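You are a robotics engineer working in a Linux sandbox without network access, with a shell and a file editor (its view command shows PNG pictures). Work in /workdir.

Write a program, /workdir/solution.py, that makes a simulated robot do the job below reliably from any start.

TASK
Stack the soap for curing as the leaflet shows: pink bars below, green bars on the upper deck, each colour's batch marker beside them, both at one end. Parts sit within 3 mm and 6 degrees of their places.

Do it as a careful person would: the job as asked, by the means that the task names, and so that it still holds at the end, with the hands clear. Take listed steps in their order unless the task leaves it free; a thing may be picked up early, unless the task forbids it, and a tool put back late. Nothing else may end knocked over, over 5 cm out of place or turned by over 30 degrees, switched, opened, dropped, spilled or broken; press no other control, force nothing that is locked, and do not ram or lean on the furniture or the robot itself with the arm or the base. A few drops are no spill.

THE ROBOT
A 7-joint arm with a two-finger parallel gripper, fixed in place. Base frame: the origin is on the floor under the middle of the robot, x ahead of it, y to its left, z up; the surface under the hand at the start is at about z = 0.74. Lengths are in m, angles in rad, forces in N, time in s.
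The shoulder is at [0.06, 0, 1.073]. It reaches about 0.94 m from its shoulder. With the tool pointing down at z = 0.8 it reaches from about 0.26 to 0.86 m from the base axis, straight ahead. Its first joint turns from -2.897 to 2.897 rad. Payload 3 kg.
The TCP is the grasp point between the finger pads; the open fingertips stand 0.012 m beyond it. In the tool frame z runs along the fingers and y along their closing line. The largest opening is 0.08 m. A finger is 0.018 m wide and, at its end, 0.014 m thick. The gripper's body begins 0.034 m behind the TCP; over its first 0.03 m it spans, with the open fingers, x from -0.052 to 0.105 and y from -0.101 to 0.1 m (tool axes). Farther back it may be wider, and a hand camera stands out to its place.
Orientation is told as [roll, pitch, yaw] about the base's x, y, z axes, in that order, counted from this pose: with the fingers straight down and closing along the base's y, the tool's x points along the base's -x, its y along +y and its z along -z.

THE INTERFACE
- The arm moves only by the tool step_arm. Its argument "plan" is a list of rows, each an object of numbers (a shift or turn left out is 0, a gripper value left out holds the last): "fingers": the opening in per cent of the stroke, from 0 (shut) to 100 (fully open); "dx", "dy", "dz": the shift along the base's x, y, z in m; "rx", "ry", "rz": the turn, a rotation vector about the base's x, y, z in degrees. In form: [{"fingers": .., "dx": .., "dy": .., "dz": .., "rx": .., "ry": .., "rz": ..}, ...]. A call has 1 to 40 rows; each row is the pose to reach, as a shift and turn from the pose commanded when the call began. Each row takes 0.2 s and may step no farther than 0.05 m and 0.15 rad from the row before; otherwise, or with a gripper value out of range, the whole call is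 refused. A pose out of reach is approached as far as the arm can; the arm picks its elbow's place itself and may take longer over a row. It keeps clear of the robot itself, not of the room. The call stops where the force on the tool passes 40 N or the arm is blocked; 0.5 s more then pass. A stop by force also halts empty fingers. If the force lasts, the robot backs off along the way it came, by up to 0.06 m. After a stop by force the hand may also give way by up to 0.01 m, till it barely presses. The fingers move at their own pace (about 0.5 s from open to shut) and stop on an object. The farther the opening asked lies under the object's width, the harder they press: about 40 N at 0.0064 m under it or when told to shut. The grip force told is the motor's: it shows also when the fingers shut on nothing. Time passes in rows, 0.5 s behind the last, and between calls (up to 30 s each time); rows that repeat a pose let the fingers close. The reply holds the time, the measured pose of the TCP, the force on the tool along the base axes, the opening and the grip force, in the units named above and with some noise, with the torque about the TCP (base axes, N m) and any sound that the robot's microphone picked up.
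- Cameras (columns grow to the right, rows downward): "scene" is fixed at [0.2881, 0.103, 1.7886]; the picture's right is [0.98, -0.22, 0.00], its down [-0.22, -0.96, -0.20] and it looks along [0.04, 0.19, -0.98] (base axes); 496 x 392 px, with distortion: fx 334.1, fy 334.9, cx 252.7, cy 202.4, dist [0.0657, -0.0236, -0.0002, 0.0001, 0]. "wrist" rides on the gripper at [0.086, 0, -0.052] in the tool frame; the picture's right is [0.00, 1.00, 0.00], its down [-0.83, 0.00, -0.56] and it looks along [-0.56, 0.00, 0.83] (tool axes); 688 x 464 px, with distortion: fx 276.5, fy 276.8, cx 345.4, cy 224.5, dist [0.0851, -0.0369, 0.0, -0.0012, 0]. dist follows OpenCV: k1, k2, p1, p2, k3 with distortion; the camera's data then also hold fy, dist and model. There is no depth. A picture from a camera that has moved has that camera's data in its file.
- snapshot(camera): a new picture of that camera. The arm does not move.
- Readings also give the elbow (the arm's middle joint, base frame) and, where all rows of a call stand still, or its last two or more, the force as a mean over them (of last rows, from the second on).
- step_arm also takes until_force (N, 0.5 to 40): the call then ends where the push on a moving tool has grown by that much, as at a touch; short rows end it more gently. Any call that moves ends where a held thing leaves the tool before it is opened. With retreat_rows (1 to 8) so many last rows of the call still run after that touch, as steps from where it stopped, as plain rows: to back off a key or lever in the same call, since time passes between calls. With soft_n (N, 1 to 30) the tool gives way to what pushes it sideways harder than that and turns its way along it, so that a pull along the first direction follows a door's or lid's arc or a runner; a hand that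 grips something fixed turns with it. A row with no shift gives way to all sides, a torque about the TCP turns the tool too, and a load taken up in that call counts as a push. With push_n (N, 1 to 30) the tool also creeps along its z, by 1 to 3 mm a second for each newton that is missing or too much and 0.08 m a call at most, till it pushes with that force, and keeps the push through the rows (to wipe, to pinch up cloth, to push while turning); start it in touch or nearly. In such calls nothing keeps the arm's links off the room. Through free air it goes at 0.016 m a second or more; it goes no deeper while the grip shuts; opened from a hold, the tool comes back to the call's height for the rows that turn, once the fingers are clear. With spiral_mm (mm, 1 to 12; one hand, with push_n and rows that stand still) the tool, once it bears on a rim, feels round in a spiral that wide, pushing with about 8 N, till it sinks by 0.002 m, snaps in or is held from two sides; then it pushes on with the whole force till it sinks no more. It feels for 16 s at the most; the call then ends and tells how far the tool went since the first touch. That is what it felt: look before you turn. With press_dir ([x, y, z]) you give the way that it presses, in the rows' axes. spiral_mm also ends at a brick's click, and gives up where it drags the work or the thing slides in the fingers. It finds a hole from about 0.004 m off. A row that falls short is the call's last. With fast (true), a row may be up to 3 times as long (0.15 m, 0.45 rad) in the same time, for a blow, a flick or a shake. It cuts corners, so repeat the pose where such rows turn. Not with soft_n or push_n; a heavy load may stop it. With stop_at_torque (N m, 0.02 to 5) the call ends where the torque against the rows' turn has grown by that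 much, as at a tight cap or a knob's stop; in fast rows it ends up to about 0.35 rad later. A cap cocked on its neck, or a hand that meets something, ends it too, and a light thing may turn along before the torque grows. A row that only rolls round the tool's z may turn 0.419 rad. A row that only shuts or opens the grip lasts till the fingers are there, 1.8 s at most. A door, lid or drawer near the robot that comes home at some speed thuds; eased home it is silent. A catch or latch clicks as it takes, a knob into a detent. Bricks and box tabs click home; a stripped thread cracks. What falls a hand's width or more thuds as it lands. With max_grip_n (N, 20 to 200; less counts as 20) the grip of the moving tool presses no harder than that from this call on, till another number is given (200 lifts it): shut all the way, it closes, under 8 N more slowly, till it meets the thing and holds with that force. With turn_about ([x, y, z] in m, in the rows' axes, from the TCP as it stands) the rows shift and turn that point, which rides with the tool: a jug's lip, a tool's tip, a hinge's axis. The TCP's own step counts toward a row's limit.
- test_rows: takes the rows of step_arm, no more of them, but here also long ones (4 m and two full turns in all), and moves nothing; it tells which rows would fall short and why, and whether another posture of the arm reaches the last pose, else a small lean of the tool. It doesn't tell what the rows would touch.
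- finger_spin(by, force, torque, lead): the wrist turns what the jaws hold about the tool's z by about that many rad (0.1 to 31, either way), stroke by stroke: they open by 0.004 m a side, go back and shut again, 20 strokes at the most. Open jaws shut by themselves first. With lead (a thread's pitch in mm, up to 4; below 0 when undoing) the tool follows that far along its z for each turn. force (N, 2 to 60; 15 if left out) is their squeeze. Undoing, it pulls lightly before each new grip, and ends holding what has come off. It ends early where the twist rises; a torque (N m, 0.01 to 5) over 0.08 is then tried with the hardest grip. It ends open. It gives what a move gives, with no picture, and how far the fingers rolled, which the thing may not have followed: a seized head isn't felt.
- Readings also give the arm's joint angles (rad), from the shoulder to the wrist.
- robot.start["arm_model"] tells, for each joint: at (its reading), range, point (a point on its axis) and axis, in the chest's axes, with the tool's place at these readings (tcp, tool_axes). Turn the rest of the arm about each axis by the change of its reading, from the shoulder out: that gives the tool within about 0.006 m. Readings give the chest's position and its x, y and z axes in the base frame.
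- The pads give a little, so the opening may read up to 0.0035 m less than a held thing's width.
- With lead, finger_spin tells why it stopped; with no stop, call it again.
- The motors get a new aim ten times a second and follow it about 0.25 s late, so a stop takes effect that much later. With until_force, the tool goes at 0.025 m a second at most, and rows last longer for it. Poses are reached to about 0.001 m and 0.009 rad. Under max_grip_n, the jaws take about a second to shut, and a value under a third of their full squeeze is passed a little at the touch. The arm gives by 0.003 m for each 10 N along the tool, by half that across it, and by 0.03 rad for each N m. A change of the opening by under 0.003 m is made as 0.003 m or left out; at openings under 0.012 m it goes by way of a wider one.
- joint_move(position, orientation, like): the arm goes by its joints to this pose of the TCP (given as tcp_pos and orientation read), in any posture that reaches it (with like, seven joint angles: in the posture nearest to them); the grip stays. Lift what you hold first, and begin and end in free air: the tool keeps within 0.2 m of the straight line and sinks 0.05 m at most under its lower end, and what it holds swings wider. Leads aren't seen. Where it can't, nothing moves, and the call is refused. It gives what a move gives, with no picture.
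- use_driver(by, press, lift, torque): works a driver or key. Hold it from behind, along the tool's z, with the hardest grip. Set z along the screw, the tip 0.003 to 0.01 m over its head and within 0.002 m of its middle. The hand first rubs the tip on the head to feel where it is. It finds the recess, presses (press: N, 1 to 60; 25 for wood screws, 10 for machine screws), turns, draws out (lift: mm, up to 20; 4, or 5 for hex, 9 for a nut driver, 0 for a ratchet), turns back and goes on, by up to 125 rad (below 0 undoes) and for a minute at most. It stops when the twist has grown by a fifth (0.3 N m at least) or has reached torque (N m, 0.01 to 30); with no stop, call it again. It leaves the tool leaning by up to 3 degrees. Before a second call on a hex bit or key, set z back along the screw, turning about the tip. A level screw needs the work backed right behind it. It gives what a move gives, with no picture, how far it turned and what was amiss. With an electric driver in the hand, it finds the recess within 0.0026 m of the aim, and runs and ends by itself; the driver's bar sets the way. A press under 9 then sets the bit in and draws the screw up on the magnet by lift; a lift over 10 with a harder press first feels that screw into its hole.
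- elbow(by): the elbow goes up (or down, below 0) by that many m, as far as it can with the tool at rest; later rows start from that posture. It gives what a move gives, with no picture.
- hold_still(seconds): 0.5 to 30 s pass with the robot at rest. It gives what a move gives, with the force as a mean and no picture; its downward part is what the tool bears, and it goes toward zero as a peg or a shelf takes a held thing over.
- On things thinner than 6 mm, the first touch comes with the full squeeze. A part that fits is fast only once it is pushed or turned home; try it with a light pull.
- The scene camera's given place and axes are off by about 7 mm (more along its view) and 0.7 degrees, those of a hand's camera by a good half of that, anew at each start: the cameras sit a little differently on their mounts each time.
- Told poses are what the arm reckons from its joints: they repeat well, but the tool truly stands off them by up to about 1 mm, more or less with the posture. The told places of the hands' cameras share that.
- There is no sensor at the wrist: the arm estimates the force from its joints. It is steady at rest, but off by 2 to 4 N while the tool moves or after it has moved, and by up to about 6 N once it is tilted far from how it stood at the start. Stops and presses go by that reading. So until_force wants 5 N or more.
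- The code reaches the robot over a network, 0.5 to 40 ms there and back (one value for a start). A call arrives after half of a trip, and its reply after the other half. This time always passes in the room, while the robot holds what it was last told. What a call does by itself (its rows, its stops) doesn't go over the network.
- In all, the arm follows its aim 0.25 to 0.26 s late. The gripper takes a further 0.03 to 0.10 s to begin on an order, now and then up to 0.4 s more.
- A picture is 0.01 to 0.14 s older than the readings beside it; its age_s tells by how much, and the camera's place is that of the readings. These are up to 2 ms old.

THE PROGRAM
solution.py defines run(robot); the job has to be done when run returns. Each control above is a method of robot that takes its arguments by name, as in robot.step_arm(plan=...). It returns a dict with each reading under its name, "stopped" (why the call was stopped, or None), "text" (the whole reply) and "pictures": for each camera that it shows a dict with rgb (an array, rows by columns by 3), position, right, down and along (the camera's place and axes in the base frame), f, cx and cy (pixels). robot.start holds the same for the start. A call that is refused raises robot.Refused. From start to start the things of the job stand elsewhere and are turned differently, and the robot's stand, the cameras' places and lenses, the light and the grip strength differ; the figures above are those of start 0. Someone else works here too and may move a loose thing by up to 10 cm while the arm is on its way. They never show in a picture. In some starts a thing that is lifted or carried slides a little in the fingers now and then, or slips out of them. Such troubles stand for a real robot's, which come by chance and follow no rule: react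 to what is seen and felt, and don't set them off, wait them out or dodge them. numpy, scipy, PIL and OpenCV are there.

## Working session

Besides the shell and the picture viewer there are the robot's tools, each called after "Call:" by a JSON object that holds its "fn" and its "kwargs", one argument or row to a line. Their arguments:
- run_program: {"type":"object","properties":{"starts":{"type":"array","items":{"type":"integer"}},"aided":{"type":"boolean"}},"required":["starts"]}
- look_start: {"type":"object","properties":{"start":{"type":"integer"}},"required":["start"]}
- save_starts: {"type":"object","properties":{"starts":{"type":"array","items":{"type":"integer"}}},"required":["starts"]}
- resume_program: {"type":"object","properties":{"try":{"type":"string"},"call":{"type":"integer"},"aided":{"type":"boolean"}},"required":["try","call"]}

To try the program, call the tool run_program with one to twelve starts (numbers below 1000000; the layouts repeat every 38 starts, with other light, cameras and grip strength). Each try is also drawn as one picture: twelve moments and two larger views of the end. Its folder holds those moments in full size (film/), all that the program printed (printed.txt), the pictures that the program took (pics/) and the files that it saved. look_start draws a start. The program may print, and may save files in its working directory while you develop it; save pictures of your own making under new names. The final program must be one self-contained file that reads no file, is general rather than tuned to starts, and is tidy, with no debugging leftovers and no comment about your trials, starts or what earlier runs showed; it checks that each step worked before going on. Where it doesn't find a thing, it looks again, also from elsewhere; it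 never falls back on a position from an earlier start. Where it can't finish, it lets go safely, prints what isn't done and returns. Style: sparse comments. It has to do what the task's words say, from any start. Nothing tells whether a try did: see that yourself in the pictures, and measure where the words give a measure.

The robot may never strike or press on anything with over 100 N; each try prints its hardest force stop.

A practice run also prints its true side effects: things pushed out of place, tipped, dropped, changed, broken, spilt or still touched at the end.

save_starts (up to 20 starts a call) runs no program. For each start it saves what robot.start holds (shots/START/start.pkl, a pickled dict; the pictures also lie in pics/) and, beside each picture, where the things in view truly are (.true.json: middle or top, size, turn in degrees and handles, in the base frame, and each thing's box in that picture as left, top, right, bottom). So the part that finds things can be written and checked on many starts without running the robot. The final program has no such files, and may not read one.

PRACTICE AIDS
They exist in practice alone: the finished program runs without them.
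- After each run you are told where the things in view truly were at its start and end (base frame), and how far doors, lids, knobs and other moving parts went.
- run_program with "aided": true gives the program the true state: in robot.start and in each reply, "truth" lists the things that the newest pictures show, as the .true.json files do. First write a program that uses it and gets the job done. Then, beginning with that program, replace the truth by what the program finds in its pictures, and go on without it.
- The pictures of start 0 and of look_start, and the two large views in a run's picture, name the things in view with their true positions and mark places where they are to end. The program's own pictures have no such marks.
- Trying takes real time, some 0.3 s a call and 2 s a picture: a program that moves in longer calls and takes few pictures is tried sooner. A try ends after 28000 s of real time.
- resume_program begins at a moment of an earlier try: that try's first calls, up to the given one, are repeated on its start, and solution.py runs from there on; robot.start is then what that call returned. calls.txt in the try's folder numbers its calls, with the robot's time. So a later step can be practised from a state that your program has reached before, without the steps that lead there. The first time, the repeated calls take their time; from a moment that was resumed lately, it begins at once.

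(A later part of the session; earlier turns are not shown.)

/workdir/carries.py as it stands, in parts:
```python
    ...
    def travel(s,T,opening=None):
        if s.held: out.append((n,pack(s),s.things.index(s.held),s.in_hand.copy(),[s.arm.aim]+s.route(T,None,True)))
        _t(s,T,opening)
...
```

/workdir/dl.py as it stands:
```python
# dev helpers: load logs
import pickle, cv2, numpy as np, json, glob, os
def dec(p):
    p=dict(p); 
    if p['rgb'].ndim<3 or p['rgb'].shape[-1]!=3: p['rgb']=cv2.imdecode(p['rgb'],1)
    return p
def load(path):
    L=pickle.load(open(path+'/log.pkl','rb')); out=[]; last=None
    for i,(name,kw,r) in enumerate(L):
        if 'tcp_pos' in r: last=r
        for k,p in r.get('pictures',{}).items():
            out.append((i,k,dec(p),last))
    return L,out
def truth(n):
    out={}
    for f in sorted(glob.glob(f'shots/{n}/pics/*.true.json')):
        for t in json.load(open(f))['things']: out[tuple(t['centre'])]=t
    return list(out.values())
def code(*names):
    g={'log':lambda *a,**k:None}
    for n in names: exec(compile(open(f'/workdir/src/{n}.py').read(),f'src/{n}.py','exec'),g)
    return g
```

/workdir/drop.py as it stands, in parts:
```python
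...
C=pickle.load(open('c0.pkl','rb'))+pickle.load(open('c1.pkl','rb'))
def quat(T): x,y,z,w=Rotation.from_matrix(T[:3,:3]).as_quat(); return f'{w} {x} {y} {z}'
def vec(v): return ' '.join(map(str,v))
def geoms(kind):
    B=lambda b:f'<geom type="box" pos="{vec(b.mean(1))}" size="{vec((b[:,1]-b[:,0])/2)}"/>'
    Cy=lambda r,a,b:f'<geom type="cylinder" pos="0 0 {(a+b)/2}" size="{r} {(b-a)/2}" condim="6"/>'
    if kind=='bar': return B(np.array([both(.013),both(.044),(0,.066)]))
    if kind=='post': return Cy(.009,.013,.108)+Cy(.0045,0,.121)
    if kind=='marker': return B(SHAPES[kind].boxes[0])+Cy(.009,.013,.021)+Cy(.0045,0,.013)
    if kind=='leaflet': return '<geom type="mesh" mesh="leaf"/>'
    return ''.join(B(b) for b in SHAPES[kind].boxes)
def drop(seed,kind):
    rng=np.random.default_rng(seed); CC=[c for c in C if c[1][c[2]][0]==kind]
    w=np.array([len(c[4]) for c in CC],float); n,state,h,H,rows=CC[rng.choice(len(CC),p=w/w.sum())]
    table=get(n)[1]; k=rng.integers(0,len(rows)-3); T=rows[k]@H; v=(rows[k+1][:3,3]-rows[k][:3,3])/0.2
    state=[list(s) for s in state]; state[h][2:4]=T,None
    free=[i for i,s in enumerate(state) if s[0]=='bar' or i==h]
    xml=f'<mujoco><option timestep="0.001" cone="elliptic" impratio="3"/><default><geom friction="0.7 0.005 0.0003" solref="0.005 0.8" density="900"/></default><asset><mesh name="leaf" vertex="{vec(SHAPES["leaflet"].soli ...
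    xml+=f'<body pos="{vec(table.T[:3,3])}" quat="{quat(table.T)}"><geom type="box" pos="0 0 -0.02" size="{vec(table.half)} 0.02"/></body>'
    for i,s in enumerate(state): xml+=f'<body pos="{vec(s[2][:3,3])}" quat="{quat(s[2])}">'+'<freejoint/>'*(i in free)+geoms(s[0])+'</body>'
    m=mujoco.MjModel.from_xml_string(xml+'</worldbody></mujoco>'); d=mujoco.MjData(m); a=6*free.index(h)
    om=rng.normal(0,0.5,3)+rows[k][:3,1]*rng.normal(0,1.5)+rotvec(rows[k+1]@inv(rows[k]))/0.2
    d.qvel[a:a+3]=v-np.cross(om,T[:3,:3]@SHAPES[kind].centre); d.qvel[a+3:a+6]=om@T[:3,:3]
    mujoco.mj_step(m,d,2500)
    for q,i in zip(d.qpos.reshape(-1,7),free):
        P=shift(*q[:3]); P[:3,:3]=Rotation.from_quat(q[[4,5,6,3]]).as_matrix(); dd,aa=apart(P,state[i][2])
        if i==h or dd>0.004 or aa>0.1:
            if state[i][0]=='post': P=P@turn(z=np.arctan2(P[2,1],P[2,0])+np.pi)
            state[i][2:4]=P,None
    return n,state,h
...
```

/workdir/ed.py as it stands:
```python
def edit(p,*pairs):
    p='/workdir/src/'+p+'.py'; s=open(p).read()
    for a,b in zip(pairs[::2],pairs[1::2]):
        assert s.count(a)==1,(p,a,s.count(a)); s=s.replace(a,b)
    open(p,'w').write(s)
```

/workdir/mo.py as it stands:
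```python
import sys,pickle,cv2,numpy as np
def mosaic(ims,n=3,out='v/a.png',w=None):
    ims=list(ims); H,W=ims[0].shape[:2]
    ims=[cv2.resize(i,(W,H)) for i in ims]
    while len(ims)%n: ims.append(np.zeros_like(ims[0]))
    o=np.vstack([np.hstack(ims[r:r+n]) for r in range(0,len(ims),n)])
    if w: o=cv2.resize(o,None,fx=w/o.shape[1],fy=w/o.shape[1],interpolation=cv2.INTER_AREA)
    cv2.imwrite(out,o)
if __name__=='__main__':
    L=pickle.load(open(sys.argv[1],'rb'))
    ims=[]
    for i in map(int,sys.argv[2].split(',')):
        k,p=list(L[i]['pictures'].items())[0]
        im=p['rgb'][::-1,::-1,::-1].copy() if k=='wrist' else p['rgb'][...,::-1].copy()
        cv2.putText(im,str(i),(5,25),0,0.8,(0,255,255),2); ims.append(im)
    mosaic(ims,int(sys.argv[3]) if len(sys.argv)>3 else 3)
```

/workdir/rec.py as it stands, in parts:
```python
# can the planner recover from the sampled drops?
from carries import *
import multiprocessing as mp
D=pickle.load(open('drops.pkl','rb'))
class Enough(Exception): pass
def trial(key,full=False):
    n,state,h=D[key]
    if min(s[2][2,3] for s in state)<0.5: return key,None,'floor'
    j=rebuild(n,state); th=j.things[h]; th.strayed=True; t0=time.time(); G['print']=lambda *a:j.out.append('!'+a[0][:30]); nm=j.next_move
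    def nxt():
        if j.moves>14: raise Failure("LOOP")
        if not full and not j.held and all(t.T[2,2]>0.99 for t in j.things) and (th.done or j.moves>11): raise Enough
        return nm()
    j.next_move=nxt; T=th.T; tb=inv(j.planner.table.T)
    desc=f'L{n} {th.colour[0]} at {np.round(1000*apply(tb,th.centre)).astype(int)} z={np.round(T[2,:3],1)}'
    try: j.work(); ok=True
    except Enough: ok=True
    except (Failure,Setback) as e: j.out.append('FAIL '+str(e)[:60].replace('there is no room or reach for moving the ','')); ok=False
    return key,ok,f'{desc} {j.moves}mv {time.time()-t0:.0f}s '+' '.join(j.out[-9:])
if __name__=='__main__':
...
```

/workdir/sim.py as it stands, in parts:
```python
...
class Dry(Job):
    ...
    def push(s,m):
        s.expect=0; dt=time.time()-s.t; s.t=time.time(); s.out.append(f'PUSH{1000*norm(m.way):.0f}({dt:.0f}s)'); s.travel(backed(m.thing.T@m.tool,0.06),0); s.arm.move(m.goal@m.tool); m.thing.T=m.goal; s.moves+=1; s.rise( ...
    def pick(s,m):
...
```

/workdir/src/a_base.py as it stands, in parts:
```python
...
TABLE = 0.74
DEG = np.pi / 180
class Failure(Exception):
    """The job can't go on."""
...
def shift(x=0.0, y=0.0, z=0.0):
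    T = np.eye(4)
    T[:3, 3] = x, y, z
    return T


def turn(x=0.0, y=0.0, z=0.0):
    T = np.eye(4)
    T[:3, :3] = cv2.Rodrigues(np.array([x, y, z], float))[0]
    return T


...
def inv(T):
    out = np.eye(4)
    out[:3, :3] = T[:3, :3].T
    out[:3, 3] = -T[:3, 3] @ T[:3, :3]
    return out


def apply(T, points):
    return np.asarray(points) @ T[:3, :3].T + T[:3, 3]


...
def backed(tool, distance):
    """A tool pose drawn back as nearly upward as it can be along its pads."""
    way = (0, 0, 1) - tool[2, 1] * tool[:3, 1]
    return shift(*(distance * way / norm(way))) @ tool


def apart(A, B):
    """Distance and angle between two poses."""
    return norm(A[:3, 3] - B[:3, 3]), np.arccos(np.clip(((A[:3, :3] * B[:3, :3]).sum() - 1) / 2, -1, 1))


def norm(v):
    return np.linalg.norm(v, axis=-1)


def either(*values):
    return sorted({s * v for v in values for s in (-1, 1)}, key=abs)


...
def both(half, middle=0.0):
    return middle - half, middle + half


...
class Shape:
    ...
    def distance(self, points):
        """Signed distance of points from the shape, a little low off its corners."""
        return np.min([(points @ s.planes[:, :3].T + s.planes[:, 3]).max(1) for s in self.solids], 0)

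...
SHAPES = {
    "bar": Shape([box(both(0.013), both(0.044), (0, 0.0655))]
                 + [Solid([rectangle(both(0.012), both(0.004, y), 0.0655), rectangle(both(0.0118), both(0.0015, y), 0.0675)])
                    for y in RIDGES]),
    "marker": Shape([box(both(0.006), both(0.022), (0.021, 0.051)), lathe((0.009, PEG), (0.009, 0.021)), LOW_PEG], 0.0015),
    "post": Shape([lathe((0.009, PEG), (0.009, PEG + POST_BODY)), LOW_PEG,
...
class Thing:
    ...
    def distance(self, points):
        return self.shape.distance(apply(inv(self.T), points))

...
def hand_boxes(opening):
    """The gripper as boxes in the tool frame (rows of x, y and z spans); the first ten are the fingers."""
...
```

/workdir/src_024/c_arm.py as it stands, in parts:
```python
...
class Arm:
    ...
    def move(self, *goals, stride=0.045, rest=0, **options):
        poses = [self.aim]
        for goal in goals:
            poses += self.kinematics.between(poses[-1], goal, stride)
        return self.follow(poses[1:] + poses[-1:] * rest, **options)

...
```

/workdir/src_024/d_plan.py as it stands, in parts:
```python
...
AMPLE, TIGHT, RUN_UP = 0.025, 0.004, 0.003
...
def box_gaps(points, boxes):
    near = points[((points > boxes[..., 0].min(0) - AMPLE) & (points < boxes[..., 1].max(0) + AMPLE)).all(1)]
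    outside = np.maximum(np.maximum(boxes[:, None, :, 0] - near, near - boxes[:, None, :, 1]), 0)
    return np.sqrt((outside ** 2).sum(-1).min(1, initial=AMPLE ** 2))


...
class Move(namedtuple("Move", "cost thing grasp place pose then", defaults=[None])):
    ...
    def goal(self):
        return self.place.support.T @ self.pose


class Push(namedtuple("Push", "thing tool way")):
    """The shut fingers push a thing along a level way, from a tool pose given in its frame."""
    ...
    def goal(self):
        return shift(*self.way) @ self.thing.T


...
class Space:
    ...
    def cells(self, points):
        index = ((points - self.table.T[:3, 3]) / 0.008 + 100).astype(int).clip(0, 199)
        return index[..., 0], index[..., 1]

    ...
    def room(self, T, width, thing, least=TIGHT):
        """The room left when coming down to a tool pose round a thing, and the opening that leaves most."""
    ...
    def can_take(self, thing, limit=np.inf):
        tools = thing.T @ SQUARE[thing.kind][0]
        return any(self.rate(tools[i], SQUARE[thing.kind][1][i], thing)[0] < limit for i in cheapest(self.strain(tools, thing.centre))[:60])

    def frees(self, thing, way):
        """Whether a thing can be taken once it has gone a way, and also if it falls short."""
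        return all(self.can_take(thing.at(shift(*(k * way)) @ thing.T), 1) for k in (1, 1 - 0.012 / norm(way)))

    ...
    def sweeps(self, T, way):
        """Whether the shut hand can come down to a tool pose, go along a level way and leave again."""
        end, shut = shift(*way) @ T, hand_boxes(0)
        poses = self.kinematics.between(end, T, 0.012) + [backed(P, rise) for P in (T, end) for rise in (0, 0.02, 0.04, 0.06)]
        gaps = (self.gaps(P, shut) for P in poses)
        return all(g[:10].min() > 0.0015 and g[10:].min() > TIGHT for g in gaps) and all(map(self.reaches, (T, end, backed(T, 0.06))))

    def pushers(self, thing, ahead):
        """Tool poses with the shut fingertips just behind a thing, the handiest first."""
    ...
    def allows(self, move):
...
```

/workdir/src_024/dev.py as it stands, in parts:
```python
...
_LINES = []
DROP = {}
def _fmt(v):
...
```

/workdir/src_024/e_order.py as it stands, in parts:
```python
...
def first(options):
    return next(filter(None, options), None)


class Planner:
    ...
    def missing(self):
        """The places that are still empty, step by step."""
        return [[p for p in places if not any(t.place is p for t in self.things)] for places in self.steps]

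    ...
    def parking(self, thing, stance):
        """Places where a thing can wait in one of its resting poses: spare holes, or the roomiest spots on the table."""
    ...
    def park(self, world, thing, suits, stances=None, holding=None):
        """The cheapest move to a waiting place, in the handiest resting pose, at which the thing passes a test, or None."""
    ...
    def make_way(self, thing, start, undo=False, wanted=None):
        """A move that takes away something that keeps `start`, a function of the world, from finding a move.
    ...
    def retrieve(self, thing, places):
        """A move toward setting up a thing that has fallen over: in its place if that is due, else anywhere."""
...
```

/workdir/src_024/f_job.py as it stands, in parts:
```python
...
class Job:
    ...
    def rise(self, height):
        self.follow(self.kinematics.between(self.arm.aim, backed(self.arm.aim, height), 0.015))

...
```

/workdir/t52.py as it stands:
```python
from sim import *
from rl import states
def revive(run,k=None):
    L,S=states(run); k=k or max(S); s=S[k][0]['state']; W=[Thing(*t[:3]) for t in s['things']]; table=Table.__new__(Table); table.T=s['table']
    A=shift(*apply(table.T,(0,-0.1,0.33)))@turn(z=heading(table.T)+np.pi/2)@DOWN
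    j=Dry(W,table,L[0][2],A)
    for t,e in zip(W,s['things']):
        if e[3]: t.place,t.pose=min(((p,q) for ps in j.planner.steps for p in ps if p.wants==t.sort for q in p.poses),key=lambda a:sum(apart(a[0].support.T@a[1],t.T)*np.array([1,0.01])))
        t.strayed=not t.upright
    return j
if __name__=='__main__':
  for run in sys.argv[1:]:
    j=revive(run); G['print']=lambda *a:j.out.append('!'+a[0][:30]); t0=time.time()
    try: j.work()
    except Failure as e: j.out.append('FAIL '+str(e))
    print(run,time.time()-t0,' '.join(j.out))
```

```bash
cd /workdir; export OMP_NUM_THREADS=1 OPENBLAS_NUM_THREADS=1; cat > /tmp/e.py <<'EOF'
from ed import edit
edit('b_detect', '''    "marker": [(shift(), 0.051), (shift(-0.025, 0, 0.0105) @ turn(y=95 * DEG), 0.0125)],''',
'''    "marker": [(shift(), 0.051), (shift(-0.025, 0, 0.0105) @ turn(y=95 * DEG), 0.0125),
               (shift(0, 0.036, 0.022) @ turn(x=90 * DEG), 0.044), (shift(z=0.051) @ turn(x=np.pi), 0.030)],''',
'RESTS[kind][:3 if attempt else 1]', 'RESTS[kind][:None if attempt else 1]')
edit('d_plan', '''class Push(namedtuple("Push", "thing tool way")):
    """The shut fingers push a thing along a level way, from a tool pose given in its frame."""
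''', '''class Push(namedtuple("Push", "thing tool way freeing")):
    """The shut fingers push a thing along a level way, from a tool pose given in its frame, to free it or only to gain room."""
''',
'''        ways += [(shift(s * 0.009, 0, 0.0255) @ turn(y=s * 90 * DEG), sides, either(0, 15, 30), square, 0.051, 2) for s in (-1, 1)]
''', '''        ways += [(shift(s * 0.009, 0, 0.0255) @ turn(y=s * 90 * DEG), sides, either(0, 15, 30), square, 0.051, 2) for s in (-1, 1)]
        ways += [(shift(0, y, 0.034), sides, either(*range(75, 151, 15)), square, 0.012, 1) for y in either(0, 0.012)]
        ways += [(shift(x, 0, 0.030), (0, 180), either(*range(110, 151, 10)), square, 0.044, 1) for x in either(0, 0.008)]
''',
'''(0.003, 0.009, 0.0155, 0.0205, 0.031)''' if False else '''TABLE + np.array([0.003, 0.009, 0.0155, 0.0205, 0.031])''', '''TABLE + np.array([0.003, 0.009, 0.0155, 0.0205, 0.031, 0.042])''',
'''        return list(itertools.islice((T for T in tools if self.sweeps(T, np.zeros(3))), 12))
''', '''        tools = (T for T in tools if box_gaps(apply(inv(T), thing.cloud), hand_boxes(0)[10:]).min() > TIGHT + RUN_UP)
        return list(itertools.islice((T for T in tools if self.sweeps(T, np.zeros(3))), 12))

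    def crowding(self, points):
        return ndimage.gaussian_filter(np.maximum(self.relief - TABLE - 0.015, 1e-3), 5)[self.cells(points)]
''',
'''    def push(self, thing):
        """The handiest way of pushing a lying thing along one of its axes to where it can be taken, or None."""
''', '''    def push(self, thing, freeing):
        """The handiest way of pushing a thing along one of its axes, to where it can be taken or else has most room, or None."""
''',
'''        tools = [self.pushers(thing, ahead) if''', '''        if not freeing:
            share = self.crowding(thing.centre + ways) / self.crowding(thing.centre)
            costs += np.where(share < 0.8, share, np.inf)
        tools = [self.pushers(thing, ahead) if''',
'''            if self.frees(thing, ways[i, k]):
                for T in tools[i // 9]:
                    if self.allows(move := Push(thing, inv(thing.T) @ T, ways[i, k])):''', '''            if not freeing or self.frees(thing, ways[i, k]):
                for T in tools[i // 9]:
                    if self.allows(move := Push(thing, inv(thing.T) @ T, ways[i, k], freeing)):''',
'''                    and self.frees(thing, move.way))''', '''                    and (not move.freeing or self.frees(thing, move.way)))''')
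edit('e_order', '''    def push(self, world, thing):
        space = self.space(world, thing)
        return None if thing.upright or space.can_take(thing) else space.push(thing)
''', '''    def push(self, world, thing, freeing=True):
        space = self.space(world, thing)
        pegged = thing.upright and thing.kind != "bar"
        return None if pegged or thing.place or freeing and space.can_take(thing) else space.push(thing, freeing)

    def stir(self, thing):
        """A push that gains room for a wedged thing, or for a loose one next to it."""
        near = [t for t in self.things if t.kind in ("bar", "marker", "post") and t.distance(thing.cloud).min() < 0.03]
        return (first(self.push(self.things, t, False) for t in sorted(near, key=lambda t: norm(t.centre - thing.centre)))
                or self.make_way(thing, lambda world: self.push(world, thing, False), True))
''',
'''        return (first(self.park(self.things, t, out_of_way) for t in blockers)
''', '''        return (first(self.park(self.things, t, out_of_way) for t in blockers) or first(self.push(self.things, t) for t in blockers)
''',
'''                or first(self.retrieve(thing, places) for thing, _ in pairs if not thing.upright))''',
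'''                or first(self.retrieve(thing, places) for thing, _ in pairs) or first(self.stir(thing) for thing, _ in pairs))''')
EOF
PYTHONPATH=. python /tmp/e.py; cat > phys.py <<'EOF'
# settle a dry world, optionally with a pushing hand
import mujoco, numpy as np
from sim import *
def quat(T): x,y,z,w=Rotation.from_matrix(T[:3,:3]).as_quat(); return f'{w} {x} {y} {z}'
def vec(v): return ' '.join(map(str,v))
B=lambda b:f'<geom type="box" pos="{vec(b.mean(1))}" size="{vec((b[:,1]-b[:,0])/2)}"/>'
def geoms(kind):
    Cy=lambda r,a,b:f'<geom type="cylinder" pos="0 0 {(a+b)/2}" size="{r} {(b-a)/2}" condim="6"/>'
    if kind=='bar': return B(np.array([both(.013),both(.044),(0,.066)]))
    if kind=='post': return Cy(.009,.013,.108)+Cy(.0045,0,.121)
    if kind=='marker': return B(SHAPES[kind].boxes[0])+Cy(.009,.013,.021)+Cy(.0045,0,.013)
    if kind=='leaflet': return '<geom type="mesh" mesh="leaf"/>'
    return ''.join(B(b) for b in SHAPES[kind].boxes)
def settle(j,tool=None,way=None):
    W=[t for t in j.things if t is not j.held]; table=j.planner.table
    free=[t for t in W if not t.done and (t.kind=='bar' and (tool is not None or any(not o.upright and norm(o.centre-t.centre)<.1 for o in W)) or t.kind in('post','marker') and not t.upright or t.kind=='deck' and t.T[2,2]<.999)]
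    if not free: return []
    xml=f'<mujoco><option timestep="0.002" cone="elliptic" impratio="3"/><default><geom friction="0.6 0.005 0.0003" solref="0.006 1" density="900"/></default><asset><mesh name="leaf" vertex="{vec(SHAPES["leaflet"].solids[0].corners.ravel())}"/></asset><worldbody><geom type="plane" size="3 3 1"/>'
    xml+=f'<body pos="{vec(table.T[:3,3])}" quat="{quat(table.T)}"><geom type="box" pos="0 0 -0.02" size="{vec(table.half)} 0.02"/></body>'
    for t in free+[t for t in W if t not in free]: xml+=f'<body pos="{vec(t.T[:3,3])}" quat="{quat(t.T)}">'+'<freejoint/>'*(t in free)+geoms(t.kind)+'</body>'
    if tool is not None: xml+=f'<body mocap="true" pos="{vec(tool[:3,3])}" quat="{quat(tool)}">'+''.join(B(b) for b in hand_boxes(0)[:11])+'</body>'
    m=mujoco.MjModel.from_xml_string(xml+'</worldbody></mujoco>'); d=mujoco.MjData(m)
    if tool is not None:
        n=int(norm(way)/0.04/0.002)
        for k in range(n):
            d.mocap_pos[0]=tool[:3,3]+way*k/n; mujoco.mj_step(m,d)
            if k>50 and abs(d.qfrc_constraint).max()>10: break
        d.mocap_pos[0]=(0,0,3)
    mujoco.mj_step(m,d,500); moved=[]
    for q,t in zip(d.qpos.reshape(-1,7),free):
        P=shift(*q[:3]); P[:3,:3]=Rotation.from_quat(q[[4,5,6,3]]).as_matrix(); dd,aa=apart(P,t.T)
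        if dd>0.003 or aa>0.06 and t.kind!='post':
            if t.kind=='post': P=P@turn(z=np.arctan2(P[2,1],P[2,0])+np.pi)
            t.T,t.place,t.strayed=P,None,True; moved.append(t)
    if any(t.T[2,3]<0.5 for t in W): raise Failure('FELL')
    return moved
def push(s,m):
    s.expect=0; dt=time.time()-s.t; s.t=time.time(); t=m.thing; T=t.T@m.tool; goal=m.goal; s.travel(backed(T,0.06),0); s.arm.move(goal@m.tool); s.moves+=1
    settle(s,T,m.way); e=apart(t.T,goal); s.out.append(f'{"PUSH" if m.freeing else "STIR"}{t.colour[0]}{t.kind[0].upper()}{1000*norm(m.way):.0f}'+(f'~{1000*e[0]:.0f}/{e[1]/DEG:.0f}' if e[0]>.015 or e[1]>.3 else '')+(f'({dt:.0f}s)' if dt>8 else '')); s.rise(0.06)
Dry.push=push
_put=Dry.put
def put(s,m):
    _put(s,m); s.out+=['~']*len(settle(s))
Dry.put=put
EOF
sed -i 's/^from carries import \*/from carries import *\nimport phys/' rec.py; sed -i 's/^from sim import \*/from sim import *\nimport phys/' t52.py; cat carries.py; timeout 500 python t52.py 030_start160; nohup python rec.py bar:0,36,59,68,75,105,82,50,77,93,96,108,66 > rec.out 2>&1 &
```

```text
# record every carry of the dry runs
from sim import *
def pack(j):
    P=j.planner; flat=[p for s in P.steps for p in s]
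    return [(t.kind,t.colour,t.T.copy(),flat.index(t.place) if t.place in flat else None,t.pose) for t in j.things]
def rebuild(n,state):
    W0,table,st,A=get(n); W=[Thing(k,c,T.copy()) for k,c,T,_,_ in state]
    A=shift(*apply(table.T,(0,-0.1,0.33)))@turn(z=heading(table.T)+np.pi/2)@DOWN
    j=Dry(W,table,st,A); flat=[p for s in j.planner.steps for p in s]
    for t,s in zip(W,state):
        if s[3] is not None: t.place,t.pose=flat[s[3]],s[4]
    return j
if __name__=='__main__':
    out=[]
    _t=Job.travel
    def travel(s,T,opening=None):
        if s.held: out.append((n,pack(s),s.things.index(s.held),s.in_hand.copy(),[s.arm.aim]+s.route(T,None,True)))
        _t(s,T,opening)
    Dry.travel=travel
    for n in map(int,sys.argv[2:]): print(n,dry(*get(n))[1],flush=True)
    pickle.dump(out,open(sys.argv[1],'wb'))
030_start160 48.461029052734375 PUSHgB42(8s) STIRpB42~23/53(14s) gB>table(9s) gB>table pB8/15,75>table pB9/60,30>table pB P P P P D gM gB gB gB gB gB gB5/15,15
```

```bash
cd /workdir; cat > /tmp/e.py <<'EOF'
from ed import edit
edit('e_order', '''        """A move toward setting up a thing that has fallen over: in its place if that is due, else anywhere."""''', '''        """A move toward getting a strayed thing into its place if that is due, or else onto its feet."""''',
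'''        spare = self.parking(thing, 0)
''', '''        spare = [] if thing.upright else self.parking(thing, 0)
''')
EOF
PYTHONPATH=. python /tmp/e.py; sleep 420; cat rec.txt rec.out | cut -c1-220
```

```text
bar 0 True L12 g at [-237  -60   34] z=[0. 0. 1.] 2mv 3s PUSHgB63 gB5/15,15
bar 59 True L11 g at [-231  -82   34] z=[0. 0. 1.] 2mv 4s PUSHgB42 gB5
bar 36 True L3 g at [-249  -55   34] z=[-0.  0.  1.] 7mv 9s gB gB gB4 PUSHgB63~49/90 gB8/15,75>table gB8/30,60>table gB
bar 68 True L9 g at [-205  -93   34] z=[0. 0. 1.] 2mv 5s PUSHgB42 gB5
bar 75 True L4 p at [ 256 -212   34] z=[0. 0. 1.] 3mv 9s pB5 PUSHgB42 pB5
bar 105 False L12 g at [-120  -63  167] z=[ 0. -0.  1.] 0mv 13s FAIL green bar
bar 82 False L19 g at [-199  -16   45] z=[ 0.2 -0.2  0.9] 0mv 9s FAIL green bar
bar 77 False L15 g at [-94  63  46] z=[ 0.8 -0.5  0.4] 1mv 6s gB5/15,15 FAIL green bar
bar 50 False L15 g at [-133   57   28] z=[-0.9  0.   0.5] 1mv 9s gB5/15,15 FAIL green bar
bar 93 False L19 g at [-185   59   52] z=[ 0.6  0.7 -0.5] 3mv 10s gB gB gB5/15,15 FAIL green bar
bar 96 False L14 g at [118  57  49] z=[0.6 0.1 0.8] 2mv 10s gB gB5/15,15 FAIL green bar
bar 66 False L18 g at [ 198 -171   26] z=[ 0.9 -0.1  0.3] 15mv 38s P D gM gB gB gB gB gB FAIL LOOP
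src/f_job.py:268: RuntimeWarning: invalid value encountered in arccos
  log("grip", thing, width=1000 * self.arm.width, off=1000 * off[:3, 3], r=rotvec(off) / DEG, lean=np.arccos(-T[2, 2]) / DEG, at=1000 * grasp.after[:3, 3])
```

```bash
cd /workdir; cat tv.py; cat rec.txt | tail -1
```

```text
from carries import *
from mo import mosaic
def top(j,title=''):
    im=np.full((400,520,3),255,np.uint8); B=inv(j.planner.base.T); col=dict(pink=(150,120,255),green=(90,200,90),brown=(20,60,150),wood=(130,190,230),white=(200,200,200))
    px=lambda p:np.round(np.c_[260+600*p[:,0],170-600*p[:,1]]).astype(np.int32)
    cv2.polylines(im,[px(apply(B@j.planner.table.T,np.array(rectangle(both(.394),both(.309),0))))],True,(200,100,0))
    for t in sorted(j.things,key=lambda t:t.centre[2]*(t.kind!='leaflet')):
        for s in t.shape.solids:
            h=cv2.convexHull(px(apply(B@t.T,s.corners))); cv2.fillConvexPoly(im,h,col[t.colour]); cv2.polylines(im,[h],True,(0,0,0) if t.upright else (0,0,255))
    cv2.circle(im,tuple(px(apply(B,j.kinematics.shoulder[None]))[0].tolist()),8,(0,0,0),-1); cv2.putText(im,title,(5,15),0,0.5,(0,0,0)); return im
if __name__=='__main__':
    from t52 import revive
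    D=pickle.load(open('drops.pkl','rb')); ims=[]
    for a in sys.argv[1:]:
        if ':' in a: k,i=a.split(':'); n,state,h=D[k,int(i)]; ims.append(top(rebuild(n,state),a))
        else: ims.append(top(revive(a),a))
    mosaic(ims,3)
bar 66 False L18 g at [ 198 -171   26] z=[ 0.9 -0.1  0.3] 15mv 38s P D gM gB gB gB gB gB FAIL LOOP
```

```bash
cd /workdir; export OMP_NUM_THREADS=1 OPENBLAS_NUM_THREADS=1; python tv.py bar:105 bar:82 bar:77 bar:50 bar:93 bar:96 bar:66 bar:108 030_start160; cat rec.txt | tail -1
```

```text
bar 66 False L18 g at [ 198 -171   26] z=[ 0.9 -0.1  0.3] 15mv 38s P D gM gB gB gB gB gB FAIL LOOP
```

View /workdir/v/a.png

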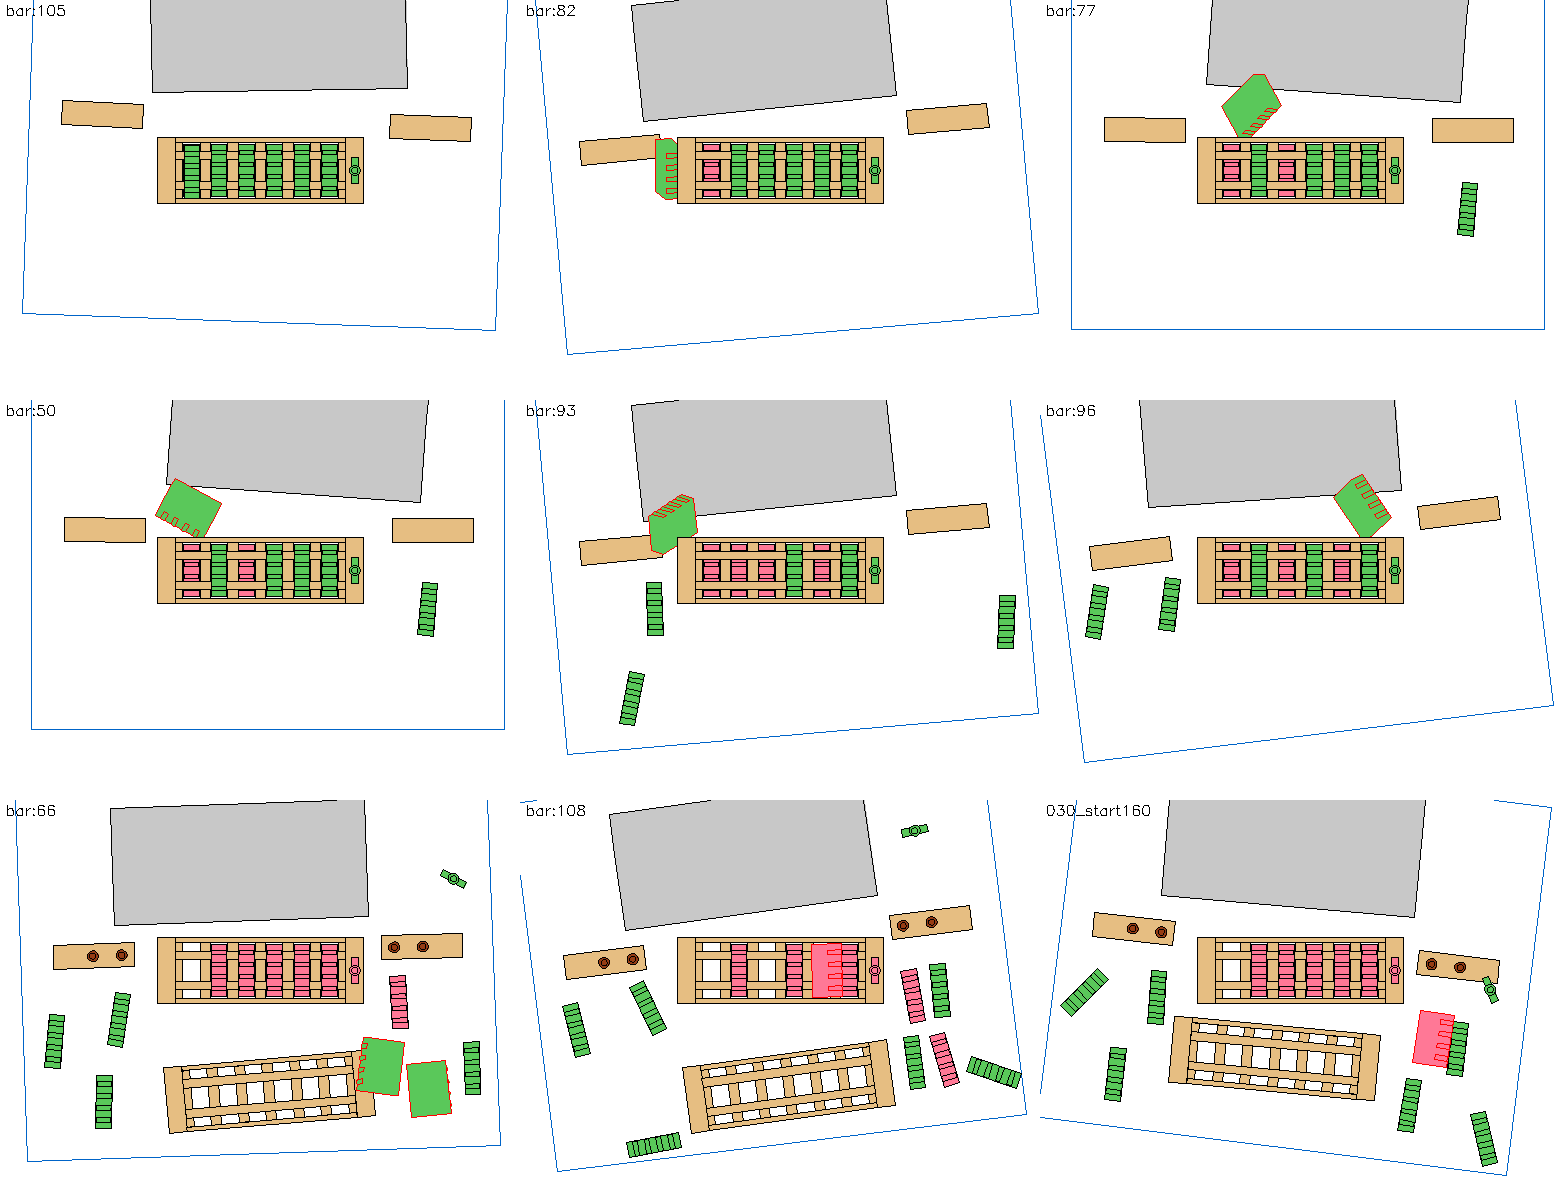

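```bash
cd /workdir; export OMP_NUM_THREADS=1 OPENBLAS_NUM_THREADS=1; pkill -f rec.py; cat > /tmp/e.py <<'EOF'
from ed import edit
edit('d_plan', '(abs(tools[..., 2, 1]) < 0.6)', '(abs(tools[..., 2, 1]) < 0.74)')
edit('e_order', '''    def space(self, world, *without):''', '''    def claim(self, thing):
        """Counts a bar as placed if it stands in one of the slots that are due."""
        for place in first(self.missing()) or ():
            for pose in place.poses:
                distance, angle = apart(place.support.T @ pose, thing.T)
                if place.wants == thing.sort and thing.kind == "bar" and distance < 0.0025 and angle < 3 * DEG:
                    thing.place, thing.pose = place, pose

    def space(self, world, *without):''')
edit('f_job', '''            self.things.append(found)

''', '''            self.things.append(found)
            self.planner.claim(found)

''')
EOF
PYTHONPATH=. python /tmp/e.py; python - <<'EOF'
s=open('/workdir/rec.py').read()
s=s.replace("th.strayed=True;","th.strayed=True; j.planner.claim(th); signal.signal(signal.SIGALRM,boom); signal.alarm(240);").replace("class Enough(Exception): pass","import signal\nclass Enough(Exception): pass\ndef boom(*a): raise Failure('TIME')").replace("j.moves>14","j.moves>30").replace("    return key,ok,f'{desc}","    signal.alarm(0)\n    return key,ok,f'{desc}")
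open('/workdir/rec.py','w').write(s)
EOF
sed -i 's/^DROP = {}/DROP = dict(bar=0.1, marker=0.4, post=0.12, deck=0.25)/' src/dev.py; sh build.sh; nohup python rec.py bar:108,82,105 marker:0-60 deck:0-24 post:0-60 bar:0-120 > rec.out 2>&1 &
```

```text
(no output)
```

Call:
{"fn": "run_program", "kwargs": {
  "starts": [164,165,166,167,168,169,170,171,191,192,193,194]
}}

```text
start 164: the program ran to its end; ended at 3960 s after 1376 calls; force stops 0; side effects: none; picture: runs/031_start164/film.png
truly, at the start (base frame, m): rack base middle [0.428, 0.444, 0.754], turned -43.0 degrees; upper deck middle [0.335, 0.322, 0.749], turned -47.0 degrees; rack post middle [0.33, 0.658, 0.804], turned 45.0 degrees; rack post middle [0.296, 0.692, 0.804], turned 45.0 degrees; rack post middle [0.651, 0.337, 0.804], turned 45.0 degrees; rack post middle [0.685, 0.303, 0.804], turned 45.0 degrees; pink soap bar middle [0.168, 0.447, 0.773], turned 45.0 degrees; pink soap bar middle [0.038, 0.561, 0.773], turned 43.0 degrees; pink soap bar middle [0.492, 0.114, 0.773], turned 31.0 degrees; pink soap bar middle [0.206, 0.627, 0.773], turned -66.0 degrees; pink soap bar middle [0.572, 0.29, 0.773], turned 48.0 degrees; pink soap bar middle [0.648, 0.184, 0.773], turned 52.0 degrees; pink batch marker middle [0.283, 0.751, 0.765], turned 37.0 degrees; green soap bar middle [0.142, 0.546, 0.773], turned 67.0 degrees; green soap bar middle [0.479, 0.177, 0.773], turned 43.0 degrees; green soap bar middle [0.571, 0.105, 0.773], turned 47.0 degrees
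truly, at the end (base frame, m): rack base middle [0.435, 0.447, 0.754], turned -41.0 degrees; upper deck middle [0.435, 0.447, 0.872], turned -41.0 degrees; rack post middle [0.342, 0.58, 0.815], turned -1.0 degrees; rack post middle [0.528, 0.314, 0.815], turned 1.0 degrees; rack post middle [0.29, 0.519, 0.815], turned 116.0 degrees; pink soap bar middle [0.348, 0.521, 0.793], turned 49.0 degrees; pink soap bar middle [0.454, 0.432, 0.793], turned 51.0 degrees; pink soap bar middle [0.523, 0.371, 0.793], turned 49.0 degrees; pink soap bar middle [0.417, 0.461, 0.793], turned -131.0 degrees; pink soap bar middle [0.487, 0.402, 0.793], turned 49.0 degrees; pink soap bar middle [0.383, 0.492, 0.793], turned 51.0 degrees; green soap bar middle [0.382, 0.491, 0.906], turned 49.0 degrees; green soap bar middle [0.523, 0.37, 0.906], turned 49.0 degrees; green soap bar middle [0.488, 0.4, 0.906], turned 49.0 degrees; green soap bar middle [0.45, 0.426, 0.91], turned 49.0 degrees; green soap bar middle [0.418, 0.461, 0.906], turned 49.0 degrees
[27] ** DROP pink marker row 15 of 20 [0.541 0.37  0.838]
[28] ** STOP the held thing left the tool
[28] ** Setback: the pink marker slipped out.
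[66] ** DROP pink marker row 8 of 20 [0.508 0.385 0.84 ]
[67] ** STOP the held thing left the tool
[67] ** Setback: the pink marker slipped out.
[100] ** Setback: the pink marker isn't where it was.
[244] ** DROP green bar row 1 of 20 [0.624 0.233 0.815]
[245] ** STOP dev
[245] ** Setback: the arm doesn't get there: dev.
[306] ** Setback: the hand met something on its way down to the pink marker.
solution.py:1979: RuntimeWarning: invalid value encountered in arccos
  log("pushed", thing, stopped=bool(stopped), way=1000 * move.way, at=1000 * thing.centre, lean=np.arccos(-T[2, 2]) / DEG)
[861] ** Setback: the hand met something on its way down to the pink marker.
[990] ** DROP pink bar row 3 of 9 [0.382 0.422 0.858]
[991] ** STOP the held thing left the tool
[991] ** Setback: the pink bar slipped out.
[1086] ** DROP green bar row 10 of 17 [0.565 0.159 0.829]
[1087] ** STOP the held thing left the tool
[1087] ** Setback: the green bar slipped out.
[1212] ** DROP green bar row 1 of 20 [0.601 0.185 0.816]
[1213] ** STOP dev
[1213] ** Setback: the arm doesn't get there: dev.
[1289] ** DROP green bar row 3 of 14 [0.456 0.587 0.937]
[1290] ** STOP the held thing left the tool
[1290] ** Setback: the green bar slipped out.
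[1362] ** Not finished: there is no room or reach for moving the green bar.
1363 calls, 376 pictures, 9785 s, cpu 2050 s

start 165: the program ran to its end; ended at 4512 s after 1479 calls; force stops 0; side effects: none; picture: runs/031_start165/film.png
truly, at the start (base frame, m): rack base middle [0.485, 0.369, 0.754], turned -41.0 degrees; upper deck middle [0.332, 0.213, 0.749], turned 137.0 degrees; rack post middle [0.366, 0.552, 0.804], turned 45.0 degrees; rack post middle [0.332, 0.586, 0.804], turned 45.0 degrees; rack post middle [0.687, 0.231, 0.804], turned 45.0 degrees; rack post middle [0.721, 0.197, 0.804], turned 45.0 degrees; pink soap bar middle [0.196, 0.372, 0.773], turned 50.0 degrees; pink soap bar middle [0.097, 0.451, 0.773], turned -160.0 degrees; pink soap bar middle [0.552, 0.006, 0.773], turned 44.0 degrees; pink soap bar middle [0.27, 0.515, 0.773], turned 44.0 degrees; pink soap bar middle [0.488, 0.216, 0.773], turned -39.0 degrees; pink soap bar middle [0.691, 0.076, 0.773], turned 59.0 degrees; pink batch marker middle [0.262, 0.626, 0.765], turned -77.0 degrees; green soap bar middle [0.181, 0.428, 0.773], turned 49.0 degrees; green soap bar middle [0.577, 0.107, 0.773], turned 42.0 degrees; green soap bar middle [0.595, -0.031, 0.773], turned 36.0 degrees
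truly, at the end (base frame, m): rack base middle [0.485, 0.369, 0.754], turned -41.0 degrees; upper deck middle [0.335, 0.212, 0.749], turned 136.0 degrees; rack post middle [0.366, 0.552, 0.804], turned 45.0 degrees; rack post middle [0.332, 0.586, 0.804], turned 45.0 degrees; rack post middle [0.687, 0.231, 0.804], turned 45.0 degrees; rack post middle [0.755, 0.162, 0.804], turned 54.0 degrees; pink soap bar middle [0.399, 0.443, 0.793], turned 49.0 degrees; pink soap bar middle [0.435, 0.414, 0.793], turned -130.0 degrees; pink soap bar middle [0.538, 0.323, 0.793], turned 49.0 degrees; pink soap bar middle [0.468, 0.384, 0.793], turned 49.0 degrees; pink soap bar middle [0.265, 0.53, 0.773], turned 45.0 degrees; pink soap bar middle [0.504, 0.352, 0.793], turned 49.0 degrees; pink batch marker middle [0.578, 0.236, 0.78], turned -11.0 degrees; green soap bar middle [0.181, 0.428, 0.773], turned 49.0 degrees; green soap bar middle [0.352, 0.333, 0.773], turned 135.0 degrees; green soap bar middle [0.595, -0.031, 0.773], turned 36.0 degrees
ink marker row 7 of 20 [0.577 0.115 0.794]
[512] ** STOP the held thing left the tool
[512] ** Setback: the pink marker slipped out.
[547] ** DROP pink marker row 2 of 20 [0.558 0.112 0.794]
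[548] ** STOP the held thing left the tool
[548] ** Setback: the pink marker slipped out.
[584] ** DROP pink marker row 5 of 20 [0.557 0.107 0.809]
[585] ** STOP the held thing left the tool
[585] ** Setback: the pink marker slipped out.
[663] ** DROP pink marker row 13 of 20 [0.317 0.264 0.831]
[664] ** STOP the held thing left the tool
[664] ** Setback: the pink marker slipped out.
[696] ** DROP pink marker row 1 of 15 [0.305 0.27  0.827]
[697] ** STOP the held thing left the tool
[697] ** Setback: the pink marker slipped out.
[779] ** DROP pink marker row 1 of 20 [0.444 0.052 0.824]
[780] ** STOP the held thing left the tool
[780] ** Setback: the pink marker slipped out.
[843] ** Setback: the pink marker isn't where it was.
[918] ** DROP pink marker row 15 of 20 [0.58  0.142 0.82 ]
[919] ** STOP the held thing left the tool
[919] ** Setback: the pink marker slipped out.
[958] ** DROP pink marker row 6 of 20 [0.539 0.102 0.797]
[959] ** STOP the held thing left the tool
[959] ** Setback: the pink marker slipped out.
[1015] ** Setback: something new is in the way.
[1036] ** DROP pink marker row 2 of 8 [0.6   0.238 0.833]
[1037] ** STOP the held thing left the tool
[1037] ** Setback: the pink marker slipped out.
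[1148] ** DROP pink marker row 3 of 11 [0.583 0.118 0.786]
[1149] ** STOP the held thing left the tool
[1149] ** Setback: the pink marker slipped out.
[1183] ** DROP pink marker row 2 of 10 [0.583 0.118 0.789]
[1184] ** STOP the held thing left the tool
[1184] ** Setback: the pink marker slipped out.
[1217] ** DROP pink marker row 7 of 10 [0.585 0.085 0.788]
[1218] ** STOP the held thing left the tool
[1218] ** Setback: the pink marker slipped out.
[1270] ** DROP pink marker row 3 of 14 [0.559 0.186 0.828]
[1271] ** STOP the held thing left the tool
[1271] ** Setback: the pink marker slipped out.
[1319] ** Setback: the pink marker isn't where it was.
[1340] ** Setback: the pink marker isn't where it was.
[1360] ** Setback: the pink marker isn't where it was.
[1380] ** Setback: the pink marker isn't where it was.
[1400] ** Setback: the pink marker isn't where it was.
[1421] ** Setback: the pink marker isn't where it was.
[1443] ** Setback: the pink marker isn't where it was.
[1443] ** Not finished: too many setbacks.
1444 calls, 470 pictures, 8615 s, cpu 1177 s

start 166: the program ran to its end; ended at 4228 s after 1447 calls; force stops 0; side effects: none; picture: runs/031_start166/film.png
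truly, at the start (base frame, m): rack base middle [0.52, 0.31, 0.754], turned -52.0 degrees; upper deck middle [0.382, 0.194, 0.749], turned 130.0 degrees; rack post middle [0.401, 0.517, 0.804], turned 45.0 degrees; rack post middle [0.367, 0.551, 0.804], turned 45.0 degrees; rack post middle [0.722, 0.196, 0.804], turned 45.0 degrees; rack post middle [0.756, 0.162, 0.804], turned 45.0 degrees; pink soap bar middle [0.224, 0.337, 0.773], turned 48.0 degrees; pink soap bar middle [0.154, 0.449, 0.773], turned 62.0 degrees; pink soap bar middle [0.585, -0.008, 0.773], turned -148.0 degrees; pink soap bar middle [0.281, 0.479, 0.773], turned 45.0 degrees; pink soap bar middle [0.65, 0.138, 0.773], turned 37.0 degrees; pink soap bar middle [0.741, 0.042, 0.773], turned 152.0 degrees; pink batch marker middle [0.448, 0.669, 0.765], turned -113.0 degrees; green soap bar middle [0.209, 0.395, 0.773], turned 54.0 degrees; green soap bar middle [0.532, 0.024, 0.773], turned 51.0 degrees; green soap bar middle [0.632, -0.051, 0.773], turned 44.0 degrees
truly, at the end (base frame, m): rack base middle [0.52, 0.31, 0.754], turned -52.0 degrees; upper deck middle [0.52, 0.31, 0.872], turned 128.0 degrees; rack post middle [0.391, 0.409, 0.815], turned 25.0 degrees; rack post middle [0.584, 0.162, 0.815], turned -22.0 degrees; rack post middle [0.647, 0.211, 0.815], turned 30.0 degrees; pink soap bar middle [0.561, 0.256, 0.793], turned 38.0 degrees; pink soap bar middle [0.478, 0.362, 0.793], turned 38.0 degrees; pink soap bar middle [0.506, 0.328, 0.793], turned -142.0 degrees; pink soap bar middle [0.534, 0.29, 0.793], turned -142.0 degrees; pink soap bar middle [0.448, 0.401, 0.793], turned 38.0 degrees; pink soap bar middle [0.591, 0.218, 0.793], turned -141.0 degrees;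 pink batch marker middle [0.616, 0.187, 0.78], turned -142.0 degrees; green soap bar middle [0.505, 0.328, 0.906], turned 38.0 degrees; green soap bar middle [0.534, 0.29, 0.906], turned 38.0 degrees; green soap bar middle [0.478, 0.365, 0.906], turned -140.0 degrees; green soap bar middle [0.563, 0.256, 0.906], turned 38.0 degrees
: the pink marker slipped out.
[284] ** DROP pink marker row 3 of 9 [0.338 0.581 0.828]
[285] ** STOP the held thing left the tool
[285] ** Setback: the pink marker slipped out.
[420] ** DROP pink marker row 1 of 10 [0.341 0.57  0.828]
[421] ** STOP the held thing left the tool
[421] ** Setback: the pink marker slipped out.
[472] ** DROP pink marker row 11 of 20 [0.319 0.487 0.792]
[473] ** STOP the held thing left the tool
[473] ** Setback: the pink marker slipped out.
[508] ** DROP pink marker row 11 of 20 [0.303 0.496 0.805]
[509] ** STOP the held thing left the tool
[509] ** Setback: the pink marker slipped out.
[549] ** DROP pink marker row 2 of 12 [0.351 0.539 0.803]
[550] ** STOP the held thing left the tool
[550] ** Setback: the pink marker slipped out.
[620] ** DROP pink marker row 4 of 20 [0.392 0.622 0.798]
[621] ** STOP the held thing left the tool
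[621] ** Setback: the pink marker slipped out.
[680] ** DROP pink marker row 9 of 20 [0.406 0.522 0.826]
[681] ** STOP the held thing left the tool
[681] ** Setback: the pink marker slipped out.
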